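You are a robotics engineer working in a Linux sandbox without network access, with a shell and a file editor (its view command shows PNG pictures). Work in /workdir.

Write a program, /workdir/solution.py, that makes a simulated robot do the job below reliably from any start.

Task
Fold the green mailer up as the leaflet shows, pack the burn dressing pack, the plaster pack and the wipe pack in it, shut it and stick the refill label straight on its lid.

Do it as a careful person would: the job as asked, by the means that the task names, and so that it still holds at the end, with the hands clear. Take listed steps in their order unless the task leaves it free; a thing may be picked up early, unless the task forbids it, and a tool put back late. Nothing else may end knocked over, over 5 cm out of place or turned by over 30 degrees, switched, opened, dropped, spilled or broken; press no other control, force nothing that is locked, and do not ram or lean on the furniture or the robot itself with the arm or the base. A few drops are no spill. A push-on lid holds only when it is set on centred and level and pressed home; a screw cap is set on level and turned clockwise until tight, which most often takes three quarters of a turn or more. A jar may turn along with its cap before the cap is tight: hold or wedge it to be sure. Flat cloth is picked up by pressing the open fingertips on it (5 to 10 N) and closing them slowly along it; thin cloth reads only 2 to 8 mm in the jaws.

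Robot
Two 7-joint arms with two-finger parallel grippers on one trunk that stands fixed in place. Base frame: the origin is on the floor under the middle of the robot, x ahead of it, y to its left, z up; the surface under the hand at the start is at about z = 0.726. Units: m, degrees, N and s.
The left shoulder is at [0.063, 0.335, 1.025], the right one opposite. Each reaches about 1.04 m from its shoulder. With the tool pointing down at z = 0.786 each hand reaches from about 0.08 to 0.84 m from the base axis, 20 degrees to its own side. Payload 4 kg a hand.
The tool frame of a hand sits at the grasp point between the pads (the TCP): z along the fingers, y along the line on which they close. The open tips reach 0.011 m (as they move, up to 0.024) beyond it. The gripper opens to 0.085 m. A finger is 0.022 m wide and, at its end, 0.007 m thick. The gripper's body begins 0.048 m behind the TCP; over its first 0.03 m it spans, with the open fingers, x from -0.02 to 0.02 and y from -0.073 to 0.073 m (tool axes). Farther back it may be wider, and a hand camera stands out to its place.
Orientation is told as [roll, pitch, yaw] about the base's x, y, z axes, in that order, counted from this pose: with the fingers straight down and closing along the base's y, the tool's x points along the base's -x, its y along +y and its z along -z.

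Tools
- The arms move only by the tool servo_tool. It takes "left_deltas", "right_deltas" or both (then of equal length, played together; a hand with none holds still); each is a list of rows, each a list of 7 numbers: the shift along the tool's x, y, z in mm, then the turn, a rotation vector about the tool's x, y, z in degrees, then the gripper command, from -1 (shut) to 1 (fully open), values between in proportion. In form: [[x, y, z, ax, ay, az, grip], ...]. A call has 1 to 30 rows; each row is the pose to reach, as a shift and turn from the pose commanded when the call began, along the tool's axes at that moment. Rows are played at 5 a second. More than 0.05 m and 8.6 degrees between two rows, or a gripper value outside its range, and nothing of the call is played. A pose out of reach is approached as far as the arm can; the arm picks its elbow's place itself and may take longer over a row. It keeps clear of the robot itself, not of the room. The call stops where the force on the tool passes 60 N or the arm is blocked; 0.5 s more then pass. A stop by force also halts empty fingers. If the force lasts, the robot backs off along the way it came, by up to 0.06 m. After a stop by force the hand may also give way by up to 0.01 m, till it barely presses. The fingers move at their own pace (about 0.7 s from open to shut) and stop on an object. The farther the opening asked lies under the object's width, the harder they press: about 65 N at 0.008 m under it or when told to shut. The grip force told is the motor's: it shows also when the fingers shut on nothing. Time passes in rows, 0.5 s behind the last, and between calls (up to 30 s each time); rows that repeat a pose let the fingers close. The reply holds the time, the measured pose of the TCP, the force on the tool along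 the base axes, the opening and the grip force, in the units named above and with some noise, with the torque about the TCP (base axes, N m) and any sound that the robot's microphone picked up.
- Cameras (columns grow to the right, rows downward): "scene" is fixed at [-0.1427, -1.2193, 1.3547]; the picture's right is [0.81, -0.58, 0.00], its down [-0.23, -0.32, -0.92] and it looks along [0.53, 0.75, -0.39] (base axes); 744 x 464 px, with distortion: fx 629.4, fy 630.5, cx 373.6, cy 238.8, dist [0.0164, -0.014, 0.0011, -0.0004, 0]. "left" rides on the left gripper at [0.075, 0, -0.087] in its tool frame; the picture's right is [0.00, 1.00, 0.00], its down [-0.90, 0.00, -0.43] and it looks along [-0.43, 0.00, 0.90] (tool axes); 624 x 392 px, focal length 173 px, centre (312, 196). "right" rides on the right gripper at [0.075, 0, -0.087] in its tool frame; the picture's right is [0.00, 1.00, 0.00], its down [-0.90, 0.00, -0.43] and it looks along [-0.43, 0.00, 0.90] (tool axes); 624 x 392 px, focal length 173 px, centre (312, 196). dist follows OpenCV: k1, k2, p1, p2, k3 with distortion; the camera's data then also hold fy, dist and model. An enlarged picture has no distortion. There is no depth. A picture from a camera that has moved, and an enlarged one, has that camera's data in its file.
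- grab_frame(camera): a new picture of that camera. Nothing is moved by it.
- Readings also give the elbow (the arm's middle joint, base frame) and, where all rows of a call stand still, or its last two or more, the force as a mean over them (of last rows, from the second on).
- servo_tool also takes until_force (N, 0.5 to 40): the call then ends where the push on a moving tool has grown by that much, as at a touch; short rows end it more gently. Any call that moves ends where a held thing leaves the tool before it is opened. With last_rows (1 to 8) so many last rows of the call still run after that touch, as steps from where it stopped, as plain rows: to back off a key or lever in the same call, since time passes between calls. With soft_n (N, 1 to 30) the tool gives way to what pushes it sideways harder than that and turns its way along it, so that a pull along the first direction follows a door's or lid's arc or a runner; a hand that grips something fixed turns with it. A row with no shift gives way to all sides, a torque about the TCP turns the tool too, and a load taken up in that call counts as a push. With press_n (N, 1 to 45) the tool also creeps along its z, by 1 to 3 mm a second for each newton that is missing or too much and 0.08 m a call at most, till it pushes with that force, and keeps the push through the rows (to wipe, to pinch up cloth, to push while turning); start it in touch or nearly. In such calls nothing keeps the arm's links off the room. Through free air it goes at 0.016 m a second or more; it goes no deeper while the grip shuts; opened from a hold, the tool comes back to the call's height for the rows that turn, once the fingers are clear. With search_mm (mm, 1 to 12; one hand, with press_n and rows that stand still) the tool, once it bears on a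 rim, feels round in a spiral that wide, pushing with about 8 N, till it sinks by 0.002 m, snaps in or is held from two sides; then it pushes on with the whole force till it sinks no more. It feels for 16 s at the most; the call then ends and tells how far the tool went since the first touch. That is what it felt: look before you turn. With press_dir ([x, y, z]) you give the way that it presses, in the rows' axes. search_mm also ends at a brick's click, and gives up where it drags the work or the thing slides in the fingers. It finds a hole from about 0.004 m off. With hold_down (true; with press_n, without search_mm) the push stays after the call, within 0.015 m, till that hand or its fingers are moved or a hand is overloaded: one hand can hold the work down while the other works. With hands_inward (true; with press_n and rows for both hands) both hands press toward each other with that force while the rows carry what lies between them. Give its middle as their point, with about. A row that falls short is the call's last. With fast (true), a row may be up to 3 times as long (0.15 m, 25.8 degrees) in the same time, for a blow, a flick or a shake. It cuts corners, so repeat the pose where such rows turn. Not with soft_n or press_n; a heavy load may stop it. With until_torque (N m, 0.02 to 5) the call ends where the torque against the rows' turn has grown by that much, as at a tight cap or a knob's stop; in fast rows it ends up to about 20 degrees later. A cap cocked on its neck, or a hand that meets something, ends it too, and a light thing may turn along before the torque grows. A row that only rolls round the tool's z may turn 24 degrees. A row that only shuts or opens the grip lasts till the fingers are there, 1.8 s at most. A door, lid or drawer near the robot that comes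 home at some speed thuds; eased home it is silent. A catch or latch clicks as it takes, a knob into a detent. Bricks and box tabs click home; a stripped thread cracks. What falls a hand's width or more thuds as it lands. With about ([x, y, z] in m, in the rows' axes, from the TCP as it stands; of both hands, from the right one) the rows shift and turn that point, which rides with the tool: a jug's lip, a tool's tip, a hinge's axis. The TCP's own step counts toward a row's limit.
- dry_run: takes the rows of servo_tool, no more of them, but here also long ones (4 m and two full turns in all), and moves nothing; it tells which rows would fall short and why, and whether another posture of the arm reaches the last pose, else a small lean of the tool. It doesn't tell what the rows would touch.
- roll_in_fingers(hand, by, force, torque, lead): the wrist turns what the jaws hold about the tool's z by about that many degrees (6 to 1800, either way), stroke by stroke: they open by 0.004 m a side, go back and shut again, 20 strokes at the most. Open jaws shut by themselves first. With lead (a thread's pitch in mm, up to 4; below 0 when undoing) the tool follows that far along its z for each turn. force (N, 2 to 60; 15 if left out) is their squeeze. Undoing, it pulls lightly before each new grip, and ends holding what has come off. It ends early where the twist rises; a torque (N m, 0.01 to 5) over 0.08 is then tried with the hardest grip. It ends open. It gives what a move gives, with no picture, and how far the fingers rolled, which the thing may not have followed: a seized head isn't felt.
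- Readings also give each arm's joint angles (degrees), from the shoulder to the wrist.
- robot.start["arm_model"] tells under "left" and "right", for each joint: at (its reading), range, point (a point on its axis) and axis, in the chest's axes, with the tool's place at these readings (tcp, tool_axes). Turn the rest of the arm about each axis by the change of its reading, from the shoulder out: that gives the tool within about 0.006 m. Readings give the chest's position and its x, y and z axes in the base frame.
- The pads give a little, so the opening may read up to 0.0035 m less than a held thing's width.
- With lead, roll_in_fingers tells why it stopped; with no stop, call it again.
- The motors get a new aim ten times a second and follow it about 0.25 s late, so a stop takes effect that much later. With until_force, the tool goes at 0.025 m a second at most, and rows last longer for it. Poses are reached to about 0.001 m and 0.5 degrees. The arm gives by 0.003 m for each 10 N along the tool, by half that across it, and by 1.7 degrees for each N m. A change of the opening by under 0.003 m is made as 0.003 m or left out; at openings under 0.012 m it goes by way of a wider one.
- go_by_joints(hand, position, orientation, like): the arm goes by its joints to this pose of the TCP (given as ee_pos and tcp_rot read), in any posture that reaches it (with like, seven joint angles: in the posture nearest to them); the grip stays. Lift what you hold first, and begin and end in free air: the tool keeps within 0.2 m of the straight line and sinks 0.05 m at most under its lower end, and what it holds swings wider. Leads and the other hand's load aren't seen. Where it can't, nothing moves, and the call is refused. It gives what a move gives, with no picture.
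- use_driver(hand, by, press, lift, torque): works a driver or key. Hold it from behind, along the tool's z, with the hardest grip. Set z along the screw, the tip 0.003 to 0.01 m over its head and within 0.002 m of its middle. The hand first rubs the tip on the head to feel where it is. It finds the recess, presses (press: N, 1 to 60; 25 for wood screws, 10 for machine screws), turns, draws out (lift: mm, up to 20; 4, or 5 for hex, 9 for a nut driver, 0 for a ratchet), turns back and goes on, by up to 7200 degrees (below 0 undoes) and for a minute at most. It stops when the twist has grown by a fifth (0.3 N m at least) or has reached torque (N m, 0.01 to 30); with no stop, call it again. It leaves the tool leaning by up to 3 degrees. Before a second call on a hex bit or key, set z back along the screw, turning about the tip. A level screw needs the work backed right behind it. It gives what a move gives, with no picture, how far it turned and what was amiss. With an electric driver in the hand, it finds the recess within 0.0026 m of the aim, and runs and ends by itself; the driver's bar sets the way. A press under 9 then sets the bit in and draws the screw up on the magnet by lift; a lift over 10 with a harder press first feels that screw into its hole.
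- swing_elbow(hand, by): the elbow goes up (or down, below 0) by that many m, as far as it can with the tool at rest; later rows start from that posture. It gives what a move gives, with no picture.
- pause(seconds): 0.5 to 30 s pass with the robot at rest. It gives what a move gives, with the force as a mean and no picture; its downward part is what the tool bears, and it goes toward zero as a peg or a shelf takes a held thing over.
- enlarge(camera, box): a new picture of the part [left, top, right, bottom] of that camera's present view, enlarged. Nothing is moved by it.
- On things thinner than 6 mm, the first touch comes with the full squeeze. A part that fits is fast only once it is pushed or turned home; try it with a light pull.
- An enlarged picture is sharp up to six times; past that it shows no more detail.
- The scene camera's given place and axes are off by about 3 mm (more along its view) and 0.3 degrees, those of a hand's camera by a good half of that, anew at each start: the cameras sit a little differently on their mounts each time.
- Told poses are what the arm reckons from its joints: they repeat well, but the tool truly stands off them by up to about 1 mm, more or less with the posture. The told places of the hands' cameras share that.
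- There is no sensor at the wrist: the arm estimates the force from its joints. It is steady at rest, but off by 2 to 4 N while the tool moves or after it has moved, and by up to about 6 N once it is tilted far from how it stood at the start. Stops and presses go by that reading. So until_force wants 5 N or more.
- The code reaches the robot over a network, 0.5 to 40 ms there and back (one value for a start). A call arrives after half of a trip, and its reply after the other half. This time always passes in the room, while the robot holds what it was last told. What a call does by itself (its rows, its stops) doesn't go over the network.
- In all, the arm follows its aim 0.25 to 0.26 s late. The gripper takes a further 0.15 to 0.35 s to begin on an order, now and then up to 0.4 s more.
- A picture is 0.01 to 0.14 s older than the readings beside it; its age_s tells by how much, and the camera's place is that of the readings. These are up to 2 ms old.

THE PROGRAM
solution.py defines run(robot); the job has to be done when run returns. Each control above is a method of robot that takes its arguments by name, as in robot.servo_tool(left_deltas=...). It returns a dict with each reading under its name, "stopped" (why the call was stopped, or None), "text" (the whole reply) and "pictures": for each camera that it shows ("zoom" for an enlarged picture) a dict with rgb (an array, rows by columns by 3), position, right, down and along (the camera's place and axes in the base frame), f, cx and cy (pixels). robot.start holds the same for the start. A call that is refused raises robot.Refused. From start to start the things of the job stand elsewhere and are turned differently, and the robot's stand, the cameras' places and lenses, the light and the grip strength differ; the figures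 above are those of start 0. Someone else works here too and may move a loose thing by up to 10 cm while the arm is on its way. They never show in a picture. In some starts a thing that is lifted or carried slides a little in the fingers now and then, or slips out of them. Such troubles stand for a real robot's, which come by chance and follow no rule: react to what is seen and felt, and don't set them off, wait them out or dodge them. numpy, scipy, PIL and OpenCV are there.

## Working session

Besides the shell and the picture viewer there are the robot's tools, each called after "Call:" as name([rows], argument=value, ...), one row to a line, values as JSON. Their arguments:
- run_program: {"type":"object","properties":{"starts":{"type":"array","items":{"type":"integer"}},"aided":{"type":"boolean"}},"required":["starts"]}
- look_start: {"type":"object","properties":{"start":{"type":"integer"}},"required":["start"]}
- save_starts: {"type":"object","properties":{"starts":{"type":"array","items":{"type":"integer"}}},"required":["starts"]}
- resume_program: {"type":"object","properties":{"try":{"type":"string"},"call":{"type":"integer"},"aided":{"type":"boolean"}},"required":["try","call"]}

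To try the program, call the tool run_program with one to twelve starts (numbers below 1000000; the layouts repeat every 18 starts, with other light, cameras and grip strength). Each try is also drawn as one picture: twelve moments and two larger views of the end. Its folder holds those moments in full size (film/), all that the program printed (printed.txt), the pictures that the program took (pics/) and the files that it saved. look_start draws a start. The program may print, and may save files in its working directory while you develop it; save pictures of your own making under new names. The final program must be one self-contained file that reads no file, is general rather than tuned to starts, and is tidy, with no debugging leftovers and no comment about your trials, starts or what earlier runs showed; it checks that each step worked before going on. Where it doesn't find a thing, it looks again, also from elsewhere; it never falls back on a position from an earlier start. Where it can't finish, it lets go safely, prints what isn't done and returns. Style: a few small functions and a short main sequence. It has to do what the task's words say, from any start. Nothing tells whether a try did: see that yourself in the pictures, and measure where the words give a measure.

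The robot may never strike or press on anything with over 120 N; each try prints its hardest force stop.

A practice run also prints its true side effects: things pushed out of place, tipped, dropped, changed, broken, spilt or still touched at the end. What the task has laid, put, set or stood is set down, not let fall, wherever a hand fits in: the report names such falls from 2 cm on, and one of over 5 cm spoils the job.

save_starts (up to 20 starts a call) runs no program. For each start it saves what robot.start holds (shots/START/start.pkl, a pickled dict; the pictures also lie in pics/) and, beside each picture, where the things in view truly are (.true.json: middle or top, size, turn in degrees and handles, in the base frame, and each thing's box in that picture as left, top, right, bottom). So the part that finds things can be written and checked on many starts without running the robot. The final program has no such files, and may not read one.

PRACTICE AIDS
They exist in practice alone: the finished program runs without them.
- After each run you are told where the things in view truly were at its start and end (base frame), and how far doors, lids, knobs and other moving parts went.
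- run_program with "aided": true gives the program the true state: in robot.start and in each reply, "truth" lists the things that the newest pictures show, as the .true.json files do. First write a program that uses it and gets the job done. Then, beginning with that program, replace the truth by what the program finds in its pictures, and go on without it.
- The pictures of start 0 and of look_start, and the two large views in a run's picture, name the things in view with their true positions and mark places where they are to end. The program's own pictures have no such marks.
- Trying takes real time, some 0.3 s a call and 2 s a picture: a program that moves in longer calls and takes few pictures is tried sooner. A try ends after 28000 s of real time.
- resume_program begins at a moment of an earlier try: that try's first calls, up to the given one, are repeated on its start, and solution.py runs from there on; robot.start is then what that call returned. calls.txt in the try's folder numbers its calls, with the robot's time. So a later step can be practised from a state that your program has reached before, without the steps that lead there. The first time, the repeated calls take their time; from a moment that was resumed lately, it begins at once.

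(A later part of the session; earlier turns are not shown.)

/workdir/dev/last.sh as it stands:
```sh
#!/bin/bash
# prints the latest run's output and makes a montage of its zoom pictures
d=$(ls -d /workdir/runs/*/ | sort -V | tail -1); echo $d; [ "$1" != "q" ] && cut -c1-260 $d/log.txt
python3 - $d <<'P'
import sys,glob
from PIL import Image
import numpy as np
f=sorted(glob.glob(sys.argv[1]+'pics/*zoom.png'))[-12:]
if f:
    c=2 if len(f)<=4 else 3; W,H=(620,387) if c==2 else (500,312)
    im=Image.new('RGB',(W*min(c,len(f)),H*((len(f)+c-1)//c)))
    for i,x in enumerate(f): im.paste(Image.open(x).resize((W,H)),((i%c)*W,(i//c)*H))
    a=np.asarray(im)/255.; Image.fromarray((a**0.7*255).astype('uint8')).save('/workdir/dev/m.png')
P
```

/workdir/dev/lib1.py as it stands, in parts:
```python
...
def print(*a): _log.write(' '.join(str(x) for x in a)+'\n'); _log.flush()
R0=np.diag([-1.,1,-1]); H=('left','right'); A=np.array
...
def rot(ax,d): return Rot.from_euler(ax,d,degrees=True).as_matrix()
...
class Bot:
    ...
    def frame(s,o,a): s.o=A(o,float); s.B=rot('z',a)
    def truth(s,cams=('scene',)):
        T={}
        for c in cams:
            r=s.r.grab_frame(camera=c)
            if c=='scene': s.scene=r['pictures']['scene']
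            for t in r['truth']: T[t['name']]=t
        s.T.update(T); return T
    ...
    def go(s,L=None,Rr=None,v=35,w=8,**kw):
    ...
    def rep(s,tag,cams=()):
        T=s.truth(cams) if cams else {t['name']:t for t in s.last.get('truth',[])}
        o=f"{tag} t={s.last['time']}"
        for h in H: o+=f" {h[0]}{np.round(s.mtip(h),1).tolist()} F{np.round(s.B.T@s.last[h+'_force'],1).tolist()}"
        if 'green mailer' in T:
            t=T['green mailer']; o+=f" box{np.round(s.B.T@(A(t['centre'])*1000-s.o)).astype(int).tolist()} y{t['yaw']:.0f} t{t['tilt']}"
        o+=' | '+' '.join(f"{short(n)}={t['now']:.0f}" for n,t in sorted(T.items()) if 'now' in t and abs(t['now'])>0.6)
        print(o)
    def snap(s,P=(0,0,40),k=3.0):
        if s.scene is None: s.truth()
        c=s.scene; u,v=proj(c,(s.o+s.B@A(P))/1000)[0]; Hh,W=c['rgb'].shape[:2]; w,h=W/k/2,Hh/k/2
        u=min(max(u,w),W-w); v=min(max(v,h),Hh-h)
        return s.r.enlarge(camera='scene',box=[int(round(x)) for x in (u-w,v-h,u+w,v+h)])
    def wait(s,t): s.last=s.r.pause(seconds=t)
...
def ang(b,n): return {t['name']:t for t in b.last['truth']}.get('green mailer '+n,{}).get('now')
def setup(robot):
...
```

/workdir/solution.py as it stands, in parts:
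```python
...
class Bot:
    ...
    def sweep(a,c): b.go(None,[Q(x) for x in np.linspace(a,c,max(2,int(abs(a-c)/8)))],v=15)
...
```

View /workdir/dev/m.png

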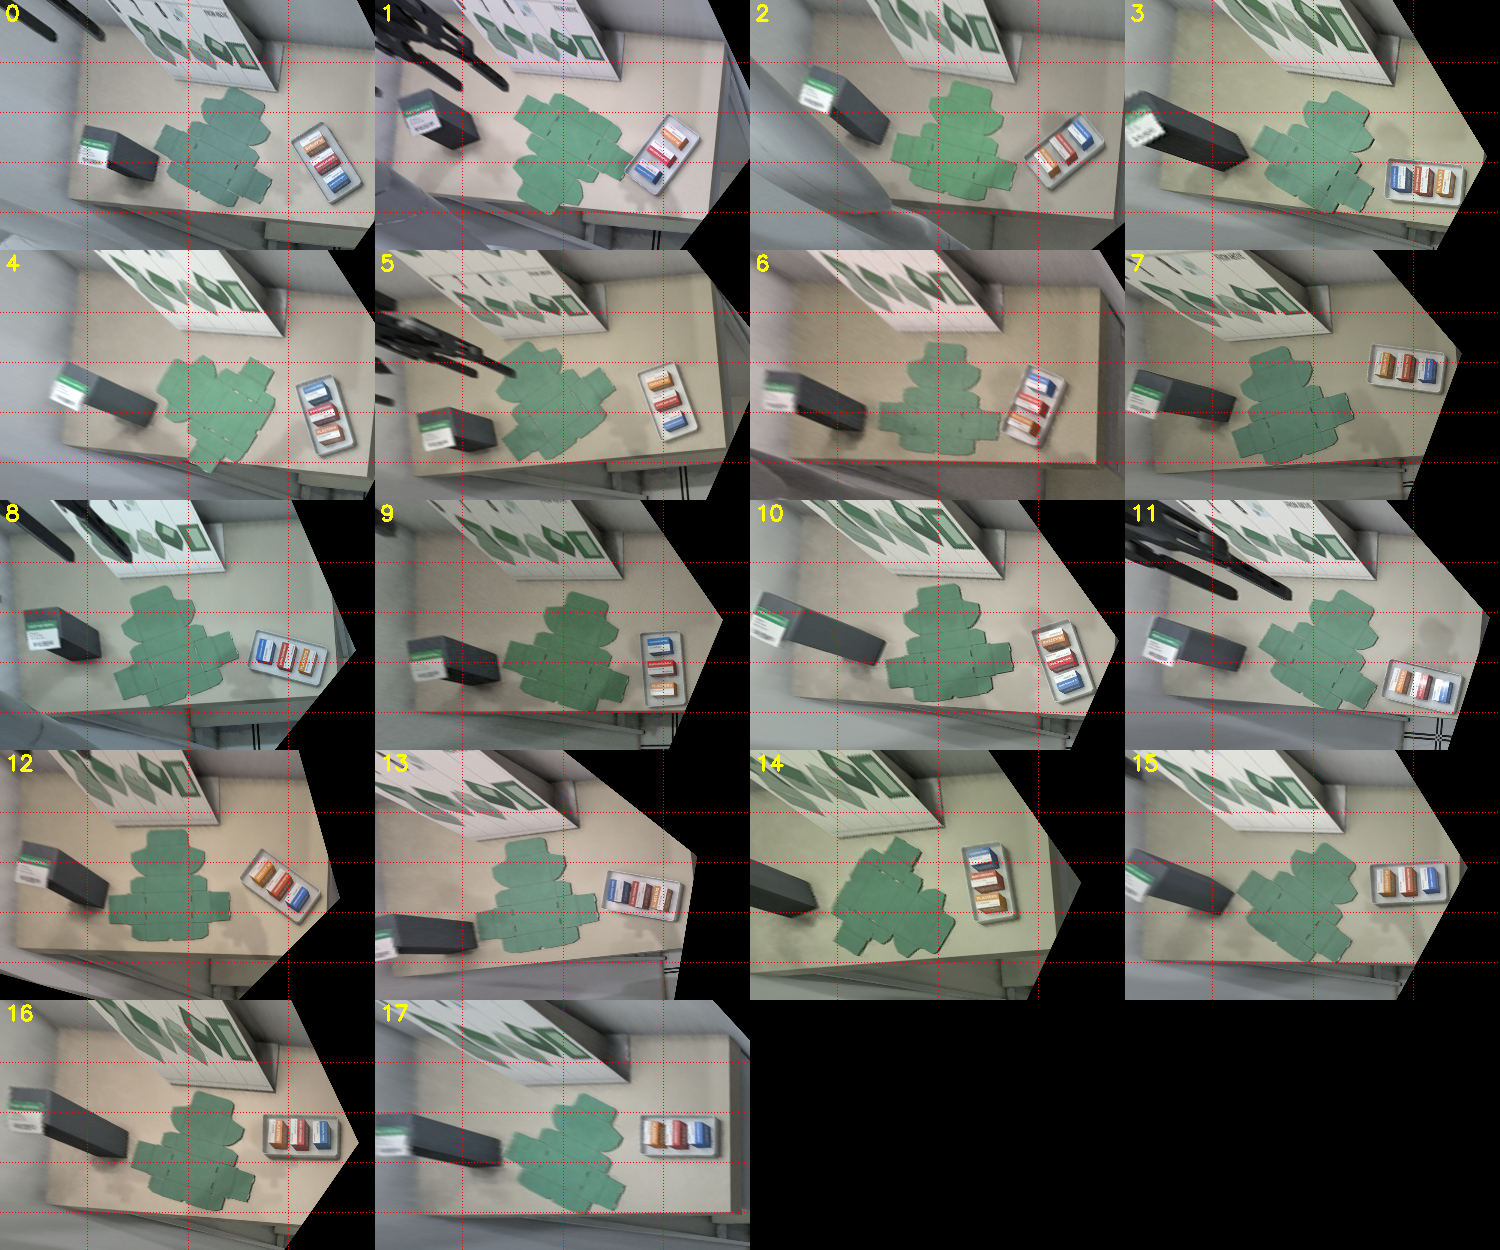

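```bash
cd /workdir
cat > dev/model.py <<'E'
def both(half): return half+[(u,-v) for u,v in half[::-1]]
EAR=[(64.5,95),(63.5,110),(63.5,148),(67,151.5),(111.5,151.5),(125.5,127),(127.5,95)]
PANELS={'base':(None,None,None,both([(-62,98.4),(61.5,98.4)])),
 'front':('base',(-62,0),(-1,0),both([(-62,95),(-130,95),(-130,11),(-122,8),(-119,0.1)])),
 'back':('base',(61.5,0),(1,0),both([(61.5,95),(130.3,95)])),
 'lid':('back',(130.3,0),(1,0),both([(130.3,87.3),(250,87.3)])),
 'tuck':('lid',(250,0),(1,0),both([(250,82),(292,82),(302,79),(309.5,71.5),(312.5,61)]))}
for s_,n_ in((1,'L'),(-1,'R')):
    m_=lambda P:[(u,s_*v) for u,v in P]
    PANELS['fear'+n_]=('front',(0,95*s_),(0,s_),m_([(-u,v) for u,v in EAR]))
    PANELS['bear'+n_]=('back',(0,95*s_),(0,s_),m_(EAR))
    PANELS['outer'+n_]=('base',(0,98.4*s_),(0,s_),m_([(-61.5,98.4),(-61.5,167.3),(61.5,167.3),(61.5,98.4)]))
    PANELS['top'+n_]=('outer'+n_,(0,167.3*s_),(0,s_),m_([(-57,167.3),(-57,174.3),(57,174.3),(57,167.3)]))
    PANELS['inner'+n_]=('top'+n_,(0,174.3*s_),(0,s_),m_([(-57,174.3),(-54.5,239.5),(54.5,239.5),(57,174.3)]))
    PANELS['wing'+n_]=('lid',(0,87*s_),(0,s_),m_([(132.5,87),(134.5,101),(142,114),(159,131),(182,146),(221,146),(241,87)]))
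def frames(ang):
    F={'base':(np.eye(3),A([0,0,1.5]))}
    for n,(par,h,d,_) in PANELS.items():
        if par:
            R=Rot.from_rotvec(A([d[1],-d[0],0])*ang.get(n,0),degrees=True).as_matrix(); h=A([*h,0.]); Rp,tp=F[par]
            F[n]=(Rp@R,tp+Rp@(h-R@h))
    return F
def lean(cam,out=0,fwd=0):
    "left hand: camera azimuth, then lean outward (+v), then toward the robot (-u)"
    return rot('y',-fwd)@rot('x',-out)@rot('z',cam+180)@R0
def push(panel,uv,ang,R):
    Rp,t=frames(ang)[panel]; n=Rp[:,2]; k=n@R
    return (Rp@A([*uv,-1.5])+t-n*(11*abs(k[0])+4*abs(k[1])),R,0)
MIR=np.diag([1.,-1,1])
def mirror(keys):
    out=[]
    for k in keys:
        k=tuple(k)+(None,)*(3-len(k)); out.append((None if k[0] is None else MIR@A(k[0],float),None if k[1] is None else MIR@k[1]@MIR,k[2]))
    return out
def act(b,s,own=None,other=None,**kw):
    "keys are given as for the left hand, each hand's v counted toward its own side"
    L,R=(own,other) if s>0 else (other,own)
    return b.go(L,mirror(R) if R else None,**kw)
def turned(key,pivot,axis,deg):
    Q=Rot.from_rotvec(A(axis,float)*deg,degrees=True).as_matrix(); return (A(pivot)+Q@(A(key[0])-A(pivot)),Q@key[1],key[2])
def reframe(b):
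    T={t['name']:t for t in b.last.get('truth',[])}
    m=T.get('green mailer') or b.truth(('left','right','scene'))['green mailer']; b.frame([m['centre'][0]*1000,m['centre'][1]*1000,b.o[2]],m['yaw']+90)
C3=('left','right','scene')
E
cat > dev/steps.py <<'E'
def cage(b):
    Ll=lambda d,z:([67+d,164+d,z],lean(-90),0); Rr=lambda d,z:([-67-d,164+d,z],lean(-90),0)
    act(b,1,[Ll(12,100),Ll(12,10),Ll(12,-0.5)],[Rr(12,100),Rr(12,10),Rr(12,-0.5)])
    act(b,1,[Ll(0,-0.5)],[Rr(0,-0.5)],v=6)
    b.frame([543,60,b.o[2]],-2)
    act(b,1,[Ll(0,-0.5),Ll(0,-0.5),Ll(6,0),Ll(6,30)],[Rr(0,-0.5),Rr(0,-0.5),Rr(6,0),Rr(6,30)],v=10); b.rep('caged'); reframe(b)
def front(b,s=-1):
    Rh=lean(-90,35,0)
    act(b,s,[([-150,30,40],lean(0,0,35),0),([-150,30,-12],)],[([30,50,60],Rh,0),([30,50,15],)])
    act(b,s,None,[([30,50,1],)],v=6)
    P=lambda a:push('front',(-115,30),{'front':a},lean(0,0,np.interp(a,[60,110],[35,10])))
    act(b,s,[([-126,30,-14],),([-126,30,10],)]+[P(a) for a in range(30,138,7)]+[P(137)],v=8); b.rep('front'); b.snap(); b.wait(6); b.rep('held')
    act(b,s,[P(a) for a in range(130,60,-10)]+[([-130,60,110],)],v=12)
    act(b,s,[([-30,220,150],lean(-90,45))],[([30,70,110],)]); b.rep('front done',C3); reframe(b)
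HOLD=([-62,45,50],lean(-90,30),0)
def grab_front(b,s):
    p=A(HOLD[0],float)+[-3,0,0]; R=HOLD[1]
    act(b,s,[(p-60*R[:,2],R,50),(p,R,50)],v=20); act(b,s,[HOLD,HOLD,HOLD,HOLD,HOLD]); b.rep('grabbed'); print(b.last['left_finger_gap'],b.last['right_finger_gap'])
def back(b,s=-1):
    grab_front(b,-s)
    act(b,s,[([190,175,60],lean(-90,45),0)],[turned(HOLD,(0,200,0),(-1,0,0),11)],w=3); b.rep('rolled',C3); b.snap((100,0,40),2.2)
    act(b,s,[([190,165,11],),([190,120,11],)],v=12); b.snap((100,0,40),2.2)
    act(b,s,None,[HOLD],w=3); b.rep('lowered',C3)
    def P(a):
        u=np.interp(a,[40,100],[190,140]); v=np.interp(a,[30,80],[118,60])
        return push('back',(u,v),{'back':a},lean(-90,45,np.interp(a,[0,40,60,100],[0,-30,-45,-25])))
    for aa in ((10,20,30),(40,50,60),(70,80,90)):
        act(b,s,[P(a) for a in aa],v=15); b.rep(f'back{aa[-1]}',C3); b.snap((100,0,80),2.2)
E
cat dev/lib1.py dev/model.py dev/steps.py > solution.py; cat >> solution.py <<'E'
def run(robot):
    b=setup(robot); cage(b); front(b); back(b)
E
```

```text
(no output)
```

Call:
run_program(starts=[12], aided=true)

```text
start 12: the program ran to its end; ended at 64 s after 47 calls; force stops 0; side effects: refill front is still touched; refill right dust is still touched; picture: runs/017_start12/film.png
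truly, at the start (base frame, m): green mailer middle [0.617, 0.078, 0.726], turned -88.0 degrees; burn dressing pack middle [0.692, -0.373, 0.737], turned 144.0 degrees; green mailer inside top [0.621, 0.078, 0.728], turned -88.0 degrees; plaster pack middle [0.741, -0.306, 0.737], turned 142.0 degrees; wipe pack middle [0.642, -0.442, 0.737], turned 146.0 degrees; refill label middle [0.638, 0.397, 0.8], turned -102.0 degrees; green mailer right inner wall middle [0.624, -0.13, 0.726], turned to 0.0 degrees (shut 90.0, open 0.0); green mailer right front ear middle [0.527, -0.047, 0.726], turned to -0.0 degrees (shut 90.0, open 0.0); green mailer right wall top middle [0.623, -0.092, 0.726], turned to 0.0 degrees (shut 90.0, open 0.0); green mailer left front ear middle [0.519, 0.198, 0.726], turned to -0.0 degrees (shut 90.0, open 0.0); green mailer front wall middle [0.522, 0.075, 0.726], turned to 0.0 degrees (shut 90.0, open 0.0); green mailer right outer wall middle [0.621, -0.055, 0.726], turned to 0.0 degrees (shut 90.0, open 0.0); refill tray middle [0.692, -0.373, 0.732], turned 144.0 degrees; green mailer left outer wall middle [0.613, 0.211, 0.726], turned to 0.0 degrees (shut 90.0, open 0.0); green mailer left wall top middle [0.612, 0.249, 0.726], turned to 0.0 degrees (shut 90.0, open 0.0); green mailer left inner wall middle [0.611, 0.286, 0.726], turned to 0.0 degrees (shut 90.0, open 0.0)
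truly, at the end (base frame, m): green mailer middle [0.555, 0.059, 0.736], turned -85.0 degrees; burn dressing pack middle [0.692, -0.373, 0.737], turned 144.0 degrees; green mailer inside top [0.559, 0.06, 0.738], turned -85.0 degrees; plaster pack middle [0.741, -0.306, 0.737], turned 142.0 degrees; wipe pack middle [0.642, -0.442, 0.737], turned 146.0 degrees; green mailer right lid wing middle [0.75, -0.035, 0.779], turned to 10.6 degrees (shut 90.0, open 0.0); green mailer front wall middle [0.494, 0.053, 0.761], turned to 98.6 degrees (shut 90.0, open 0.0); green mailer left front ear middle [0.483, 0.175, 0.76], turned to 0.0 degrees (shut 90.0, open 0.0); green mailer right back ear middle [0.66, -0.054, 0.752], turned to 0.0 degrees (shut 90.0, open 0.0); green mailer left outer wall middle [0.542, 0.192, 0.737], turned to 1.8 degrees (shut 90.0, open 0.0); green mailer left wall top middle [0.538, 0.229, 0.738], turned to 1.1 degrees (shut 90.0, open 0.0); green mailer lid middle [0.74, 0.077, 0.774], turned to 2.3 degrees (shut 90.0, open 0.0); green mailer back wall middle [0.649, 0.068, 0.752], turned to 3.5 degrees (shut 90.0, open 0.0); green mailer left inner wall middle [0.534, 0.266, 0.74], turned to 1.2 degrees (shut 90.0, open 0.0); green mailer left back ear middle [0.636, 0.19, 0.752], turned to 1.3 degrees (shut 90.0, open 0.0); green mailer tuck flap middle [0.828, 0.085, 0.797], turned to 0.0 degrees (shut 90.0, open 0.0)
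truly, parts that move: green mailer right inner wall turns from 90 (shut) to 0 (open) degrees: 0 at the start, 0 to 0 on the way, 0 at the end; green mailer right front ear turns from 90 (shut) to 0 (open) degrees: -0 at the start, -0 to -0 on the way, -0 at the end; green mailer right wall top turns from 90 (shut) to 0 (open) degrees: 0 at the start, 0 to 0 on the way, 0 at the end; green mailer left front ear turns from 90 (shut) to 0 (open) degrees: -0 at the start, -0 to -0 on the way, 0 at the end; green mailer front wall turns from 90 (shut) to 0 (open) degrees: 0 at the start, 0 to 124.1 on the way, 98.6 at the end; green mailer right outer wall turns from 90 (shut) to 0 (open) degrees: 0 at the start, 0 to 0 on the way, 0 at the end; green mailer left outer wall turns from 90 (shut) to 0 (open) degrees: 0 at the start, 0 to 2.3 on the way, 1.8 at the end; green mailer left wall top turns from 90 (shut) to 0 (open) degrees: 0 at the start, 0 to 3.6 on the way, 1.1 at the end
```

```bash
cd /workdir; dev/last.sh
```

```text
/workdir/runs/017_start12/
caged t=24.7 l[73.1, 169.8, 29.9] F[-2.0, -0.8, -0.1] r[-72.8, -170.5, 30.5] F[1.0, -1.3, -0.2] box[0, -1, 2] y-92 t0 | 
front t=36.8 l[34.8, 48.3, 8.5] F[2.1, -0.7, 11.1] r[-29.1, -29.1, 45.1] F[-0.4, 1.3, 3.3] box[12, -5, 2] y-86 t0 | F=124
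held t=43.4 l[34.7, 48.3, 8.5] F[2.0, -0.6, 11.1] r[-29.1, -30.0, 44.1] F[0.1, 0.9, 3.2] box[12, -4, 2] y-86 t0 | F=124
front done t=50.2 l[30.1, 70.0, 109.4] F[-1.7, 1.6, 0.6] r[-30.4, -220.6, 150.4] F[-0.5, -0.8, 1.4] box[11, -4, 2] y-86 t0 | F=72
grabbed t=54.0 l[-60.8, 44.3, 51.4] F[-0.8, 0.4, 2.4] r[-63.8, -210.9, 150.4] F[-0.3, -0.4, 1.5] box[2, 1, 2] y-86 t0 | F=89
0.0028 0.0
rolled t=56.2 l[-61.4, 57.2, 79.2] F[-0.4, -0.4, -0.6] r[189.7, -175.2, 59.3] F[3.0, -1.2, -0.3] box[1, 5, 36] y-86 t11 | F=87 lbe=1 liw=3 low=2 lwt=4
lowered t=60.0 l[-61.3, 45.3, 51.6] F[-0.5, 3.8, 5.7] r[189.9, -120.9, 11.4] F[0.4, -1.0, 0.6] box[1, 3, 10] y-85 t8 | B=2 F=98 lbe=1 liw=1 low=1 lwt=1 rlw=6
   >> ['right hand out of reach, approached as far as the arm can: row 2 (row 2: joint 4 at its end (1 is at the shoulder); short by 0.01 m and 4.0 degrees)']
back30 t=61.6 l[-61.9, 45.6, 51.7] F[-0.8, 4.7, 6.2] r[186.7, -120.4, 14.7] F[1.6, -3.8, 3.3] box[0, 3, 10] y-85 t7 | B=3 F=97 lbe=1 liw=1 low=2 lwt=1 lid=1 rlw=10
   >> ['right hand out of reach, approached as far as the arm can: row 1 (row 1: joint 4 at its end (1 is at the shoulder); short by 0.01 m and 4.0 degrees)']
back60 t=62.7 l[-62.0, 45.7, 51.7] F[-1.1, 3.8, 5.4] r[184.8, -120.0, 18.1] F[2.8, -3.4, 2.3] box[0, 4, 10] y-85 t7 | B=3 F=98 lbe=1 liw=1 low=2 lwt=1 lid=2 rlw=12
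   >> ['right hand out of reach, approached as far as the arm can: row 1 (row 1: joint 4 at its end (1 is at the shoulder); short by 0.005 m and 2.0 degrees)']
back90 t=63.8 l[-61.5, 45.6, 51.7] F[-2.3, 5.3, 4.2] r[178.8, -116.5, 21.8] F[2.9, -4.5, 0.9] box[1, 4, 12] y-85 t9 | B=4 F=99 lbe=1 liw=1 low=2 lwt=1 lid=2 rlw=11
```

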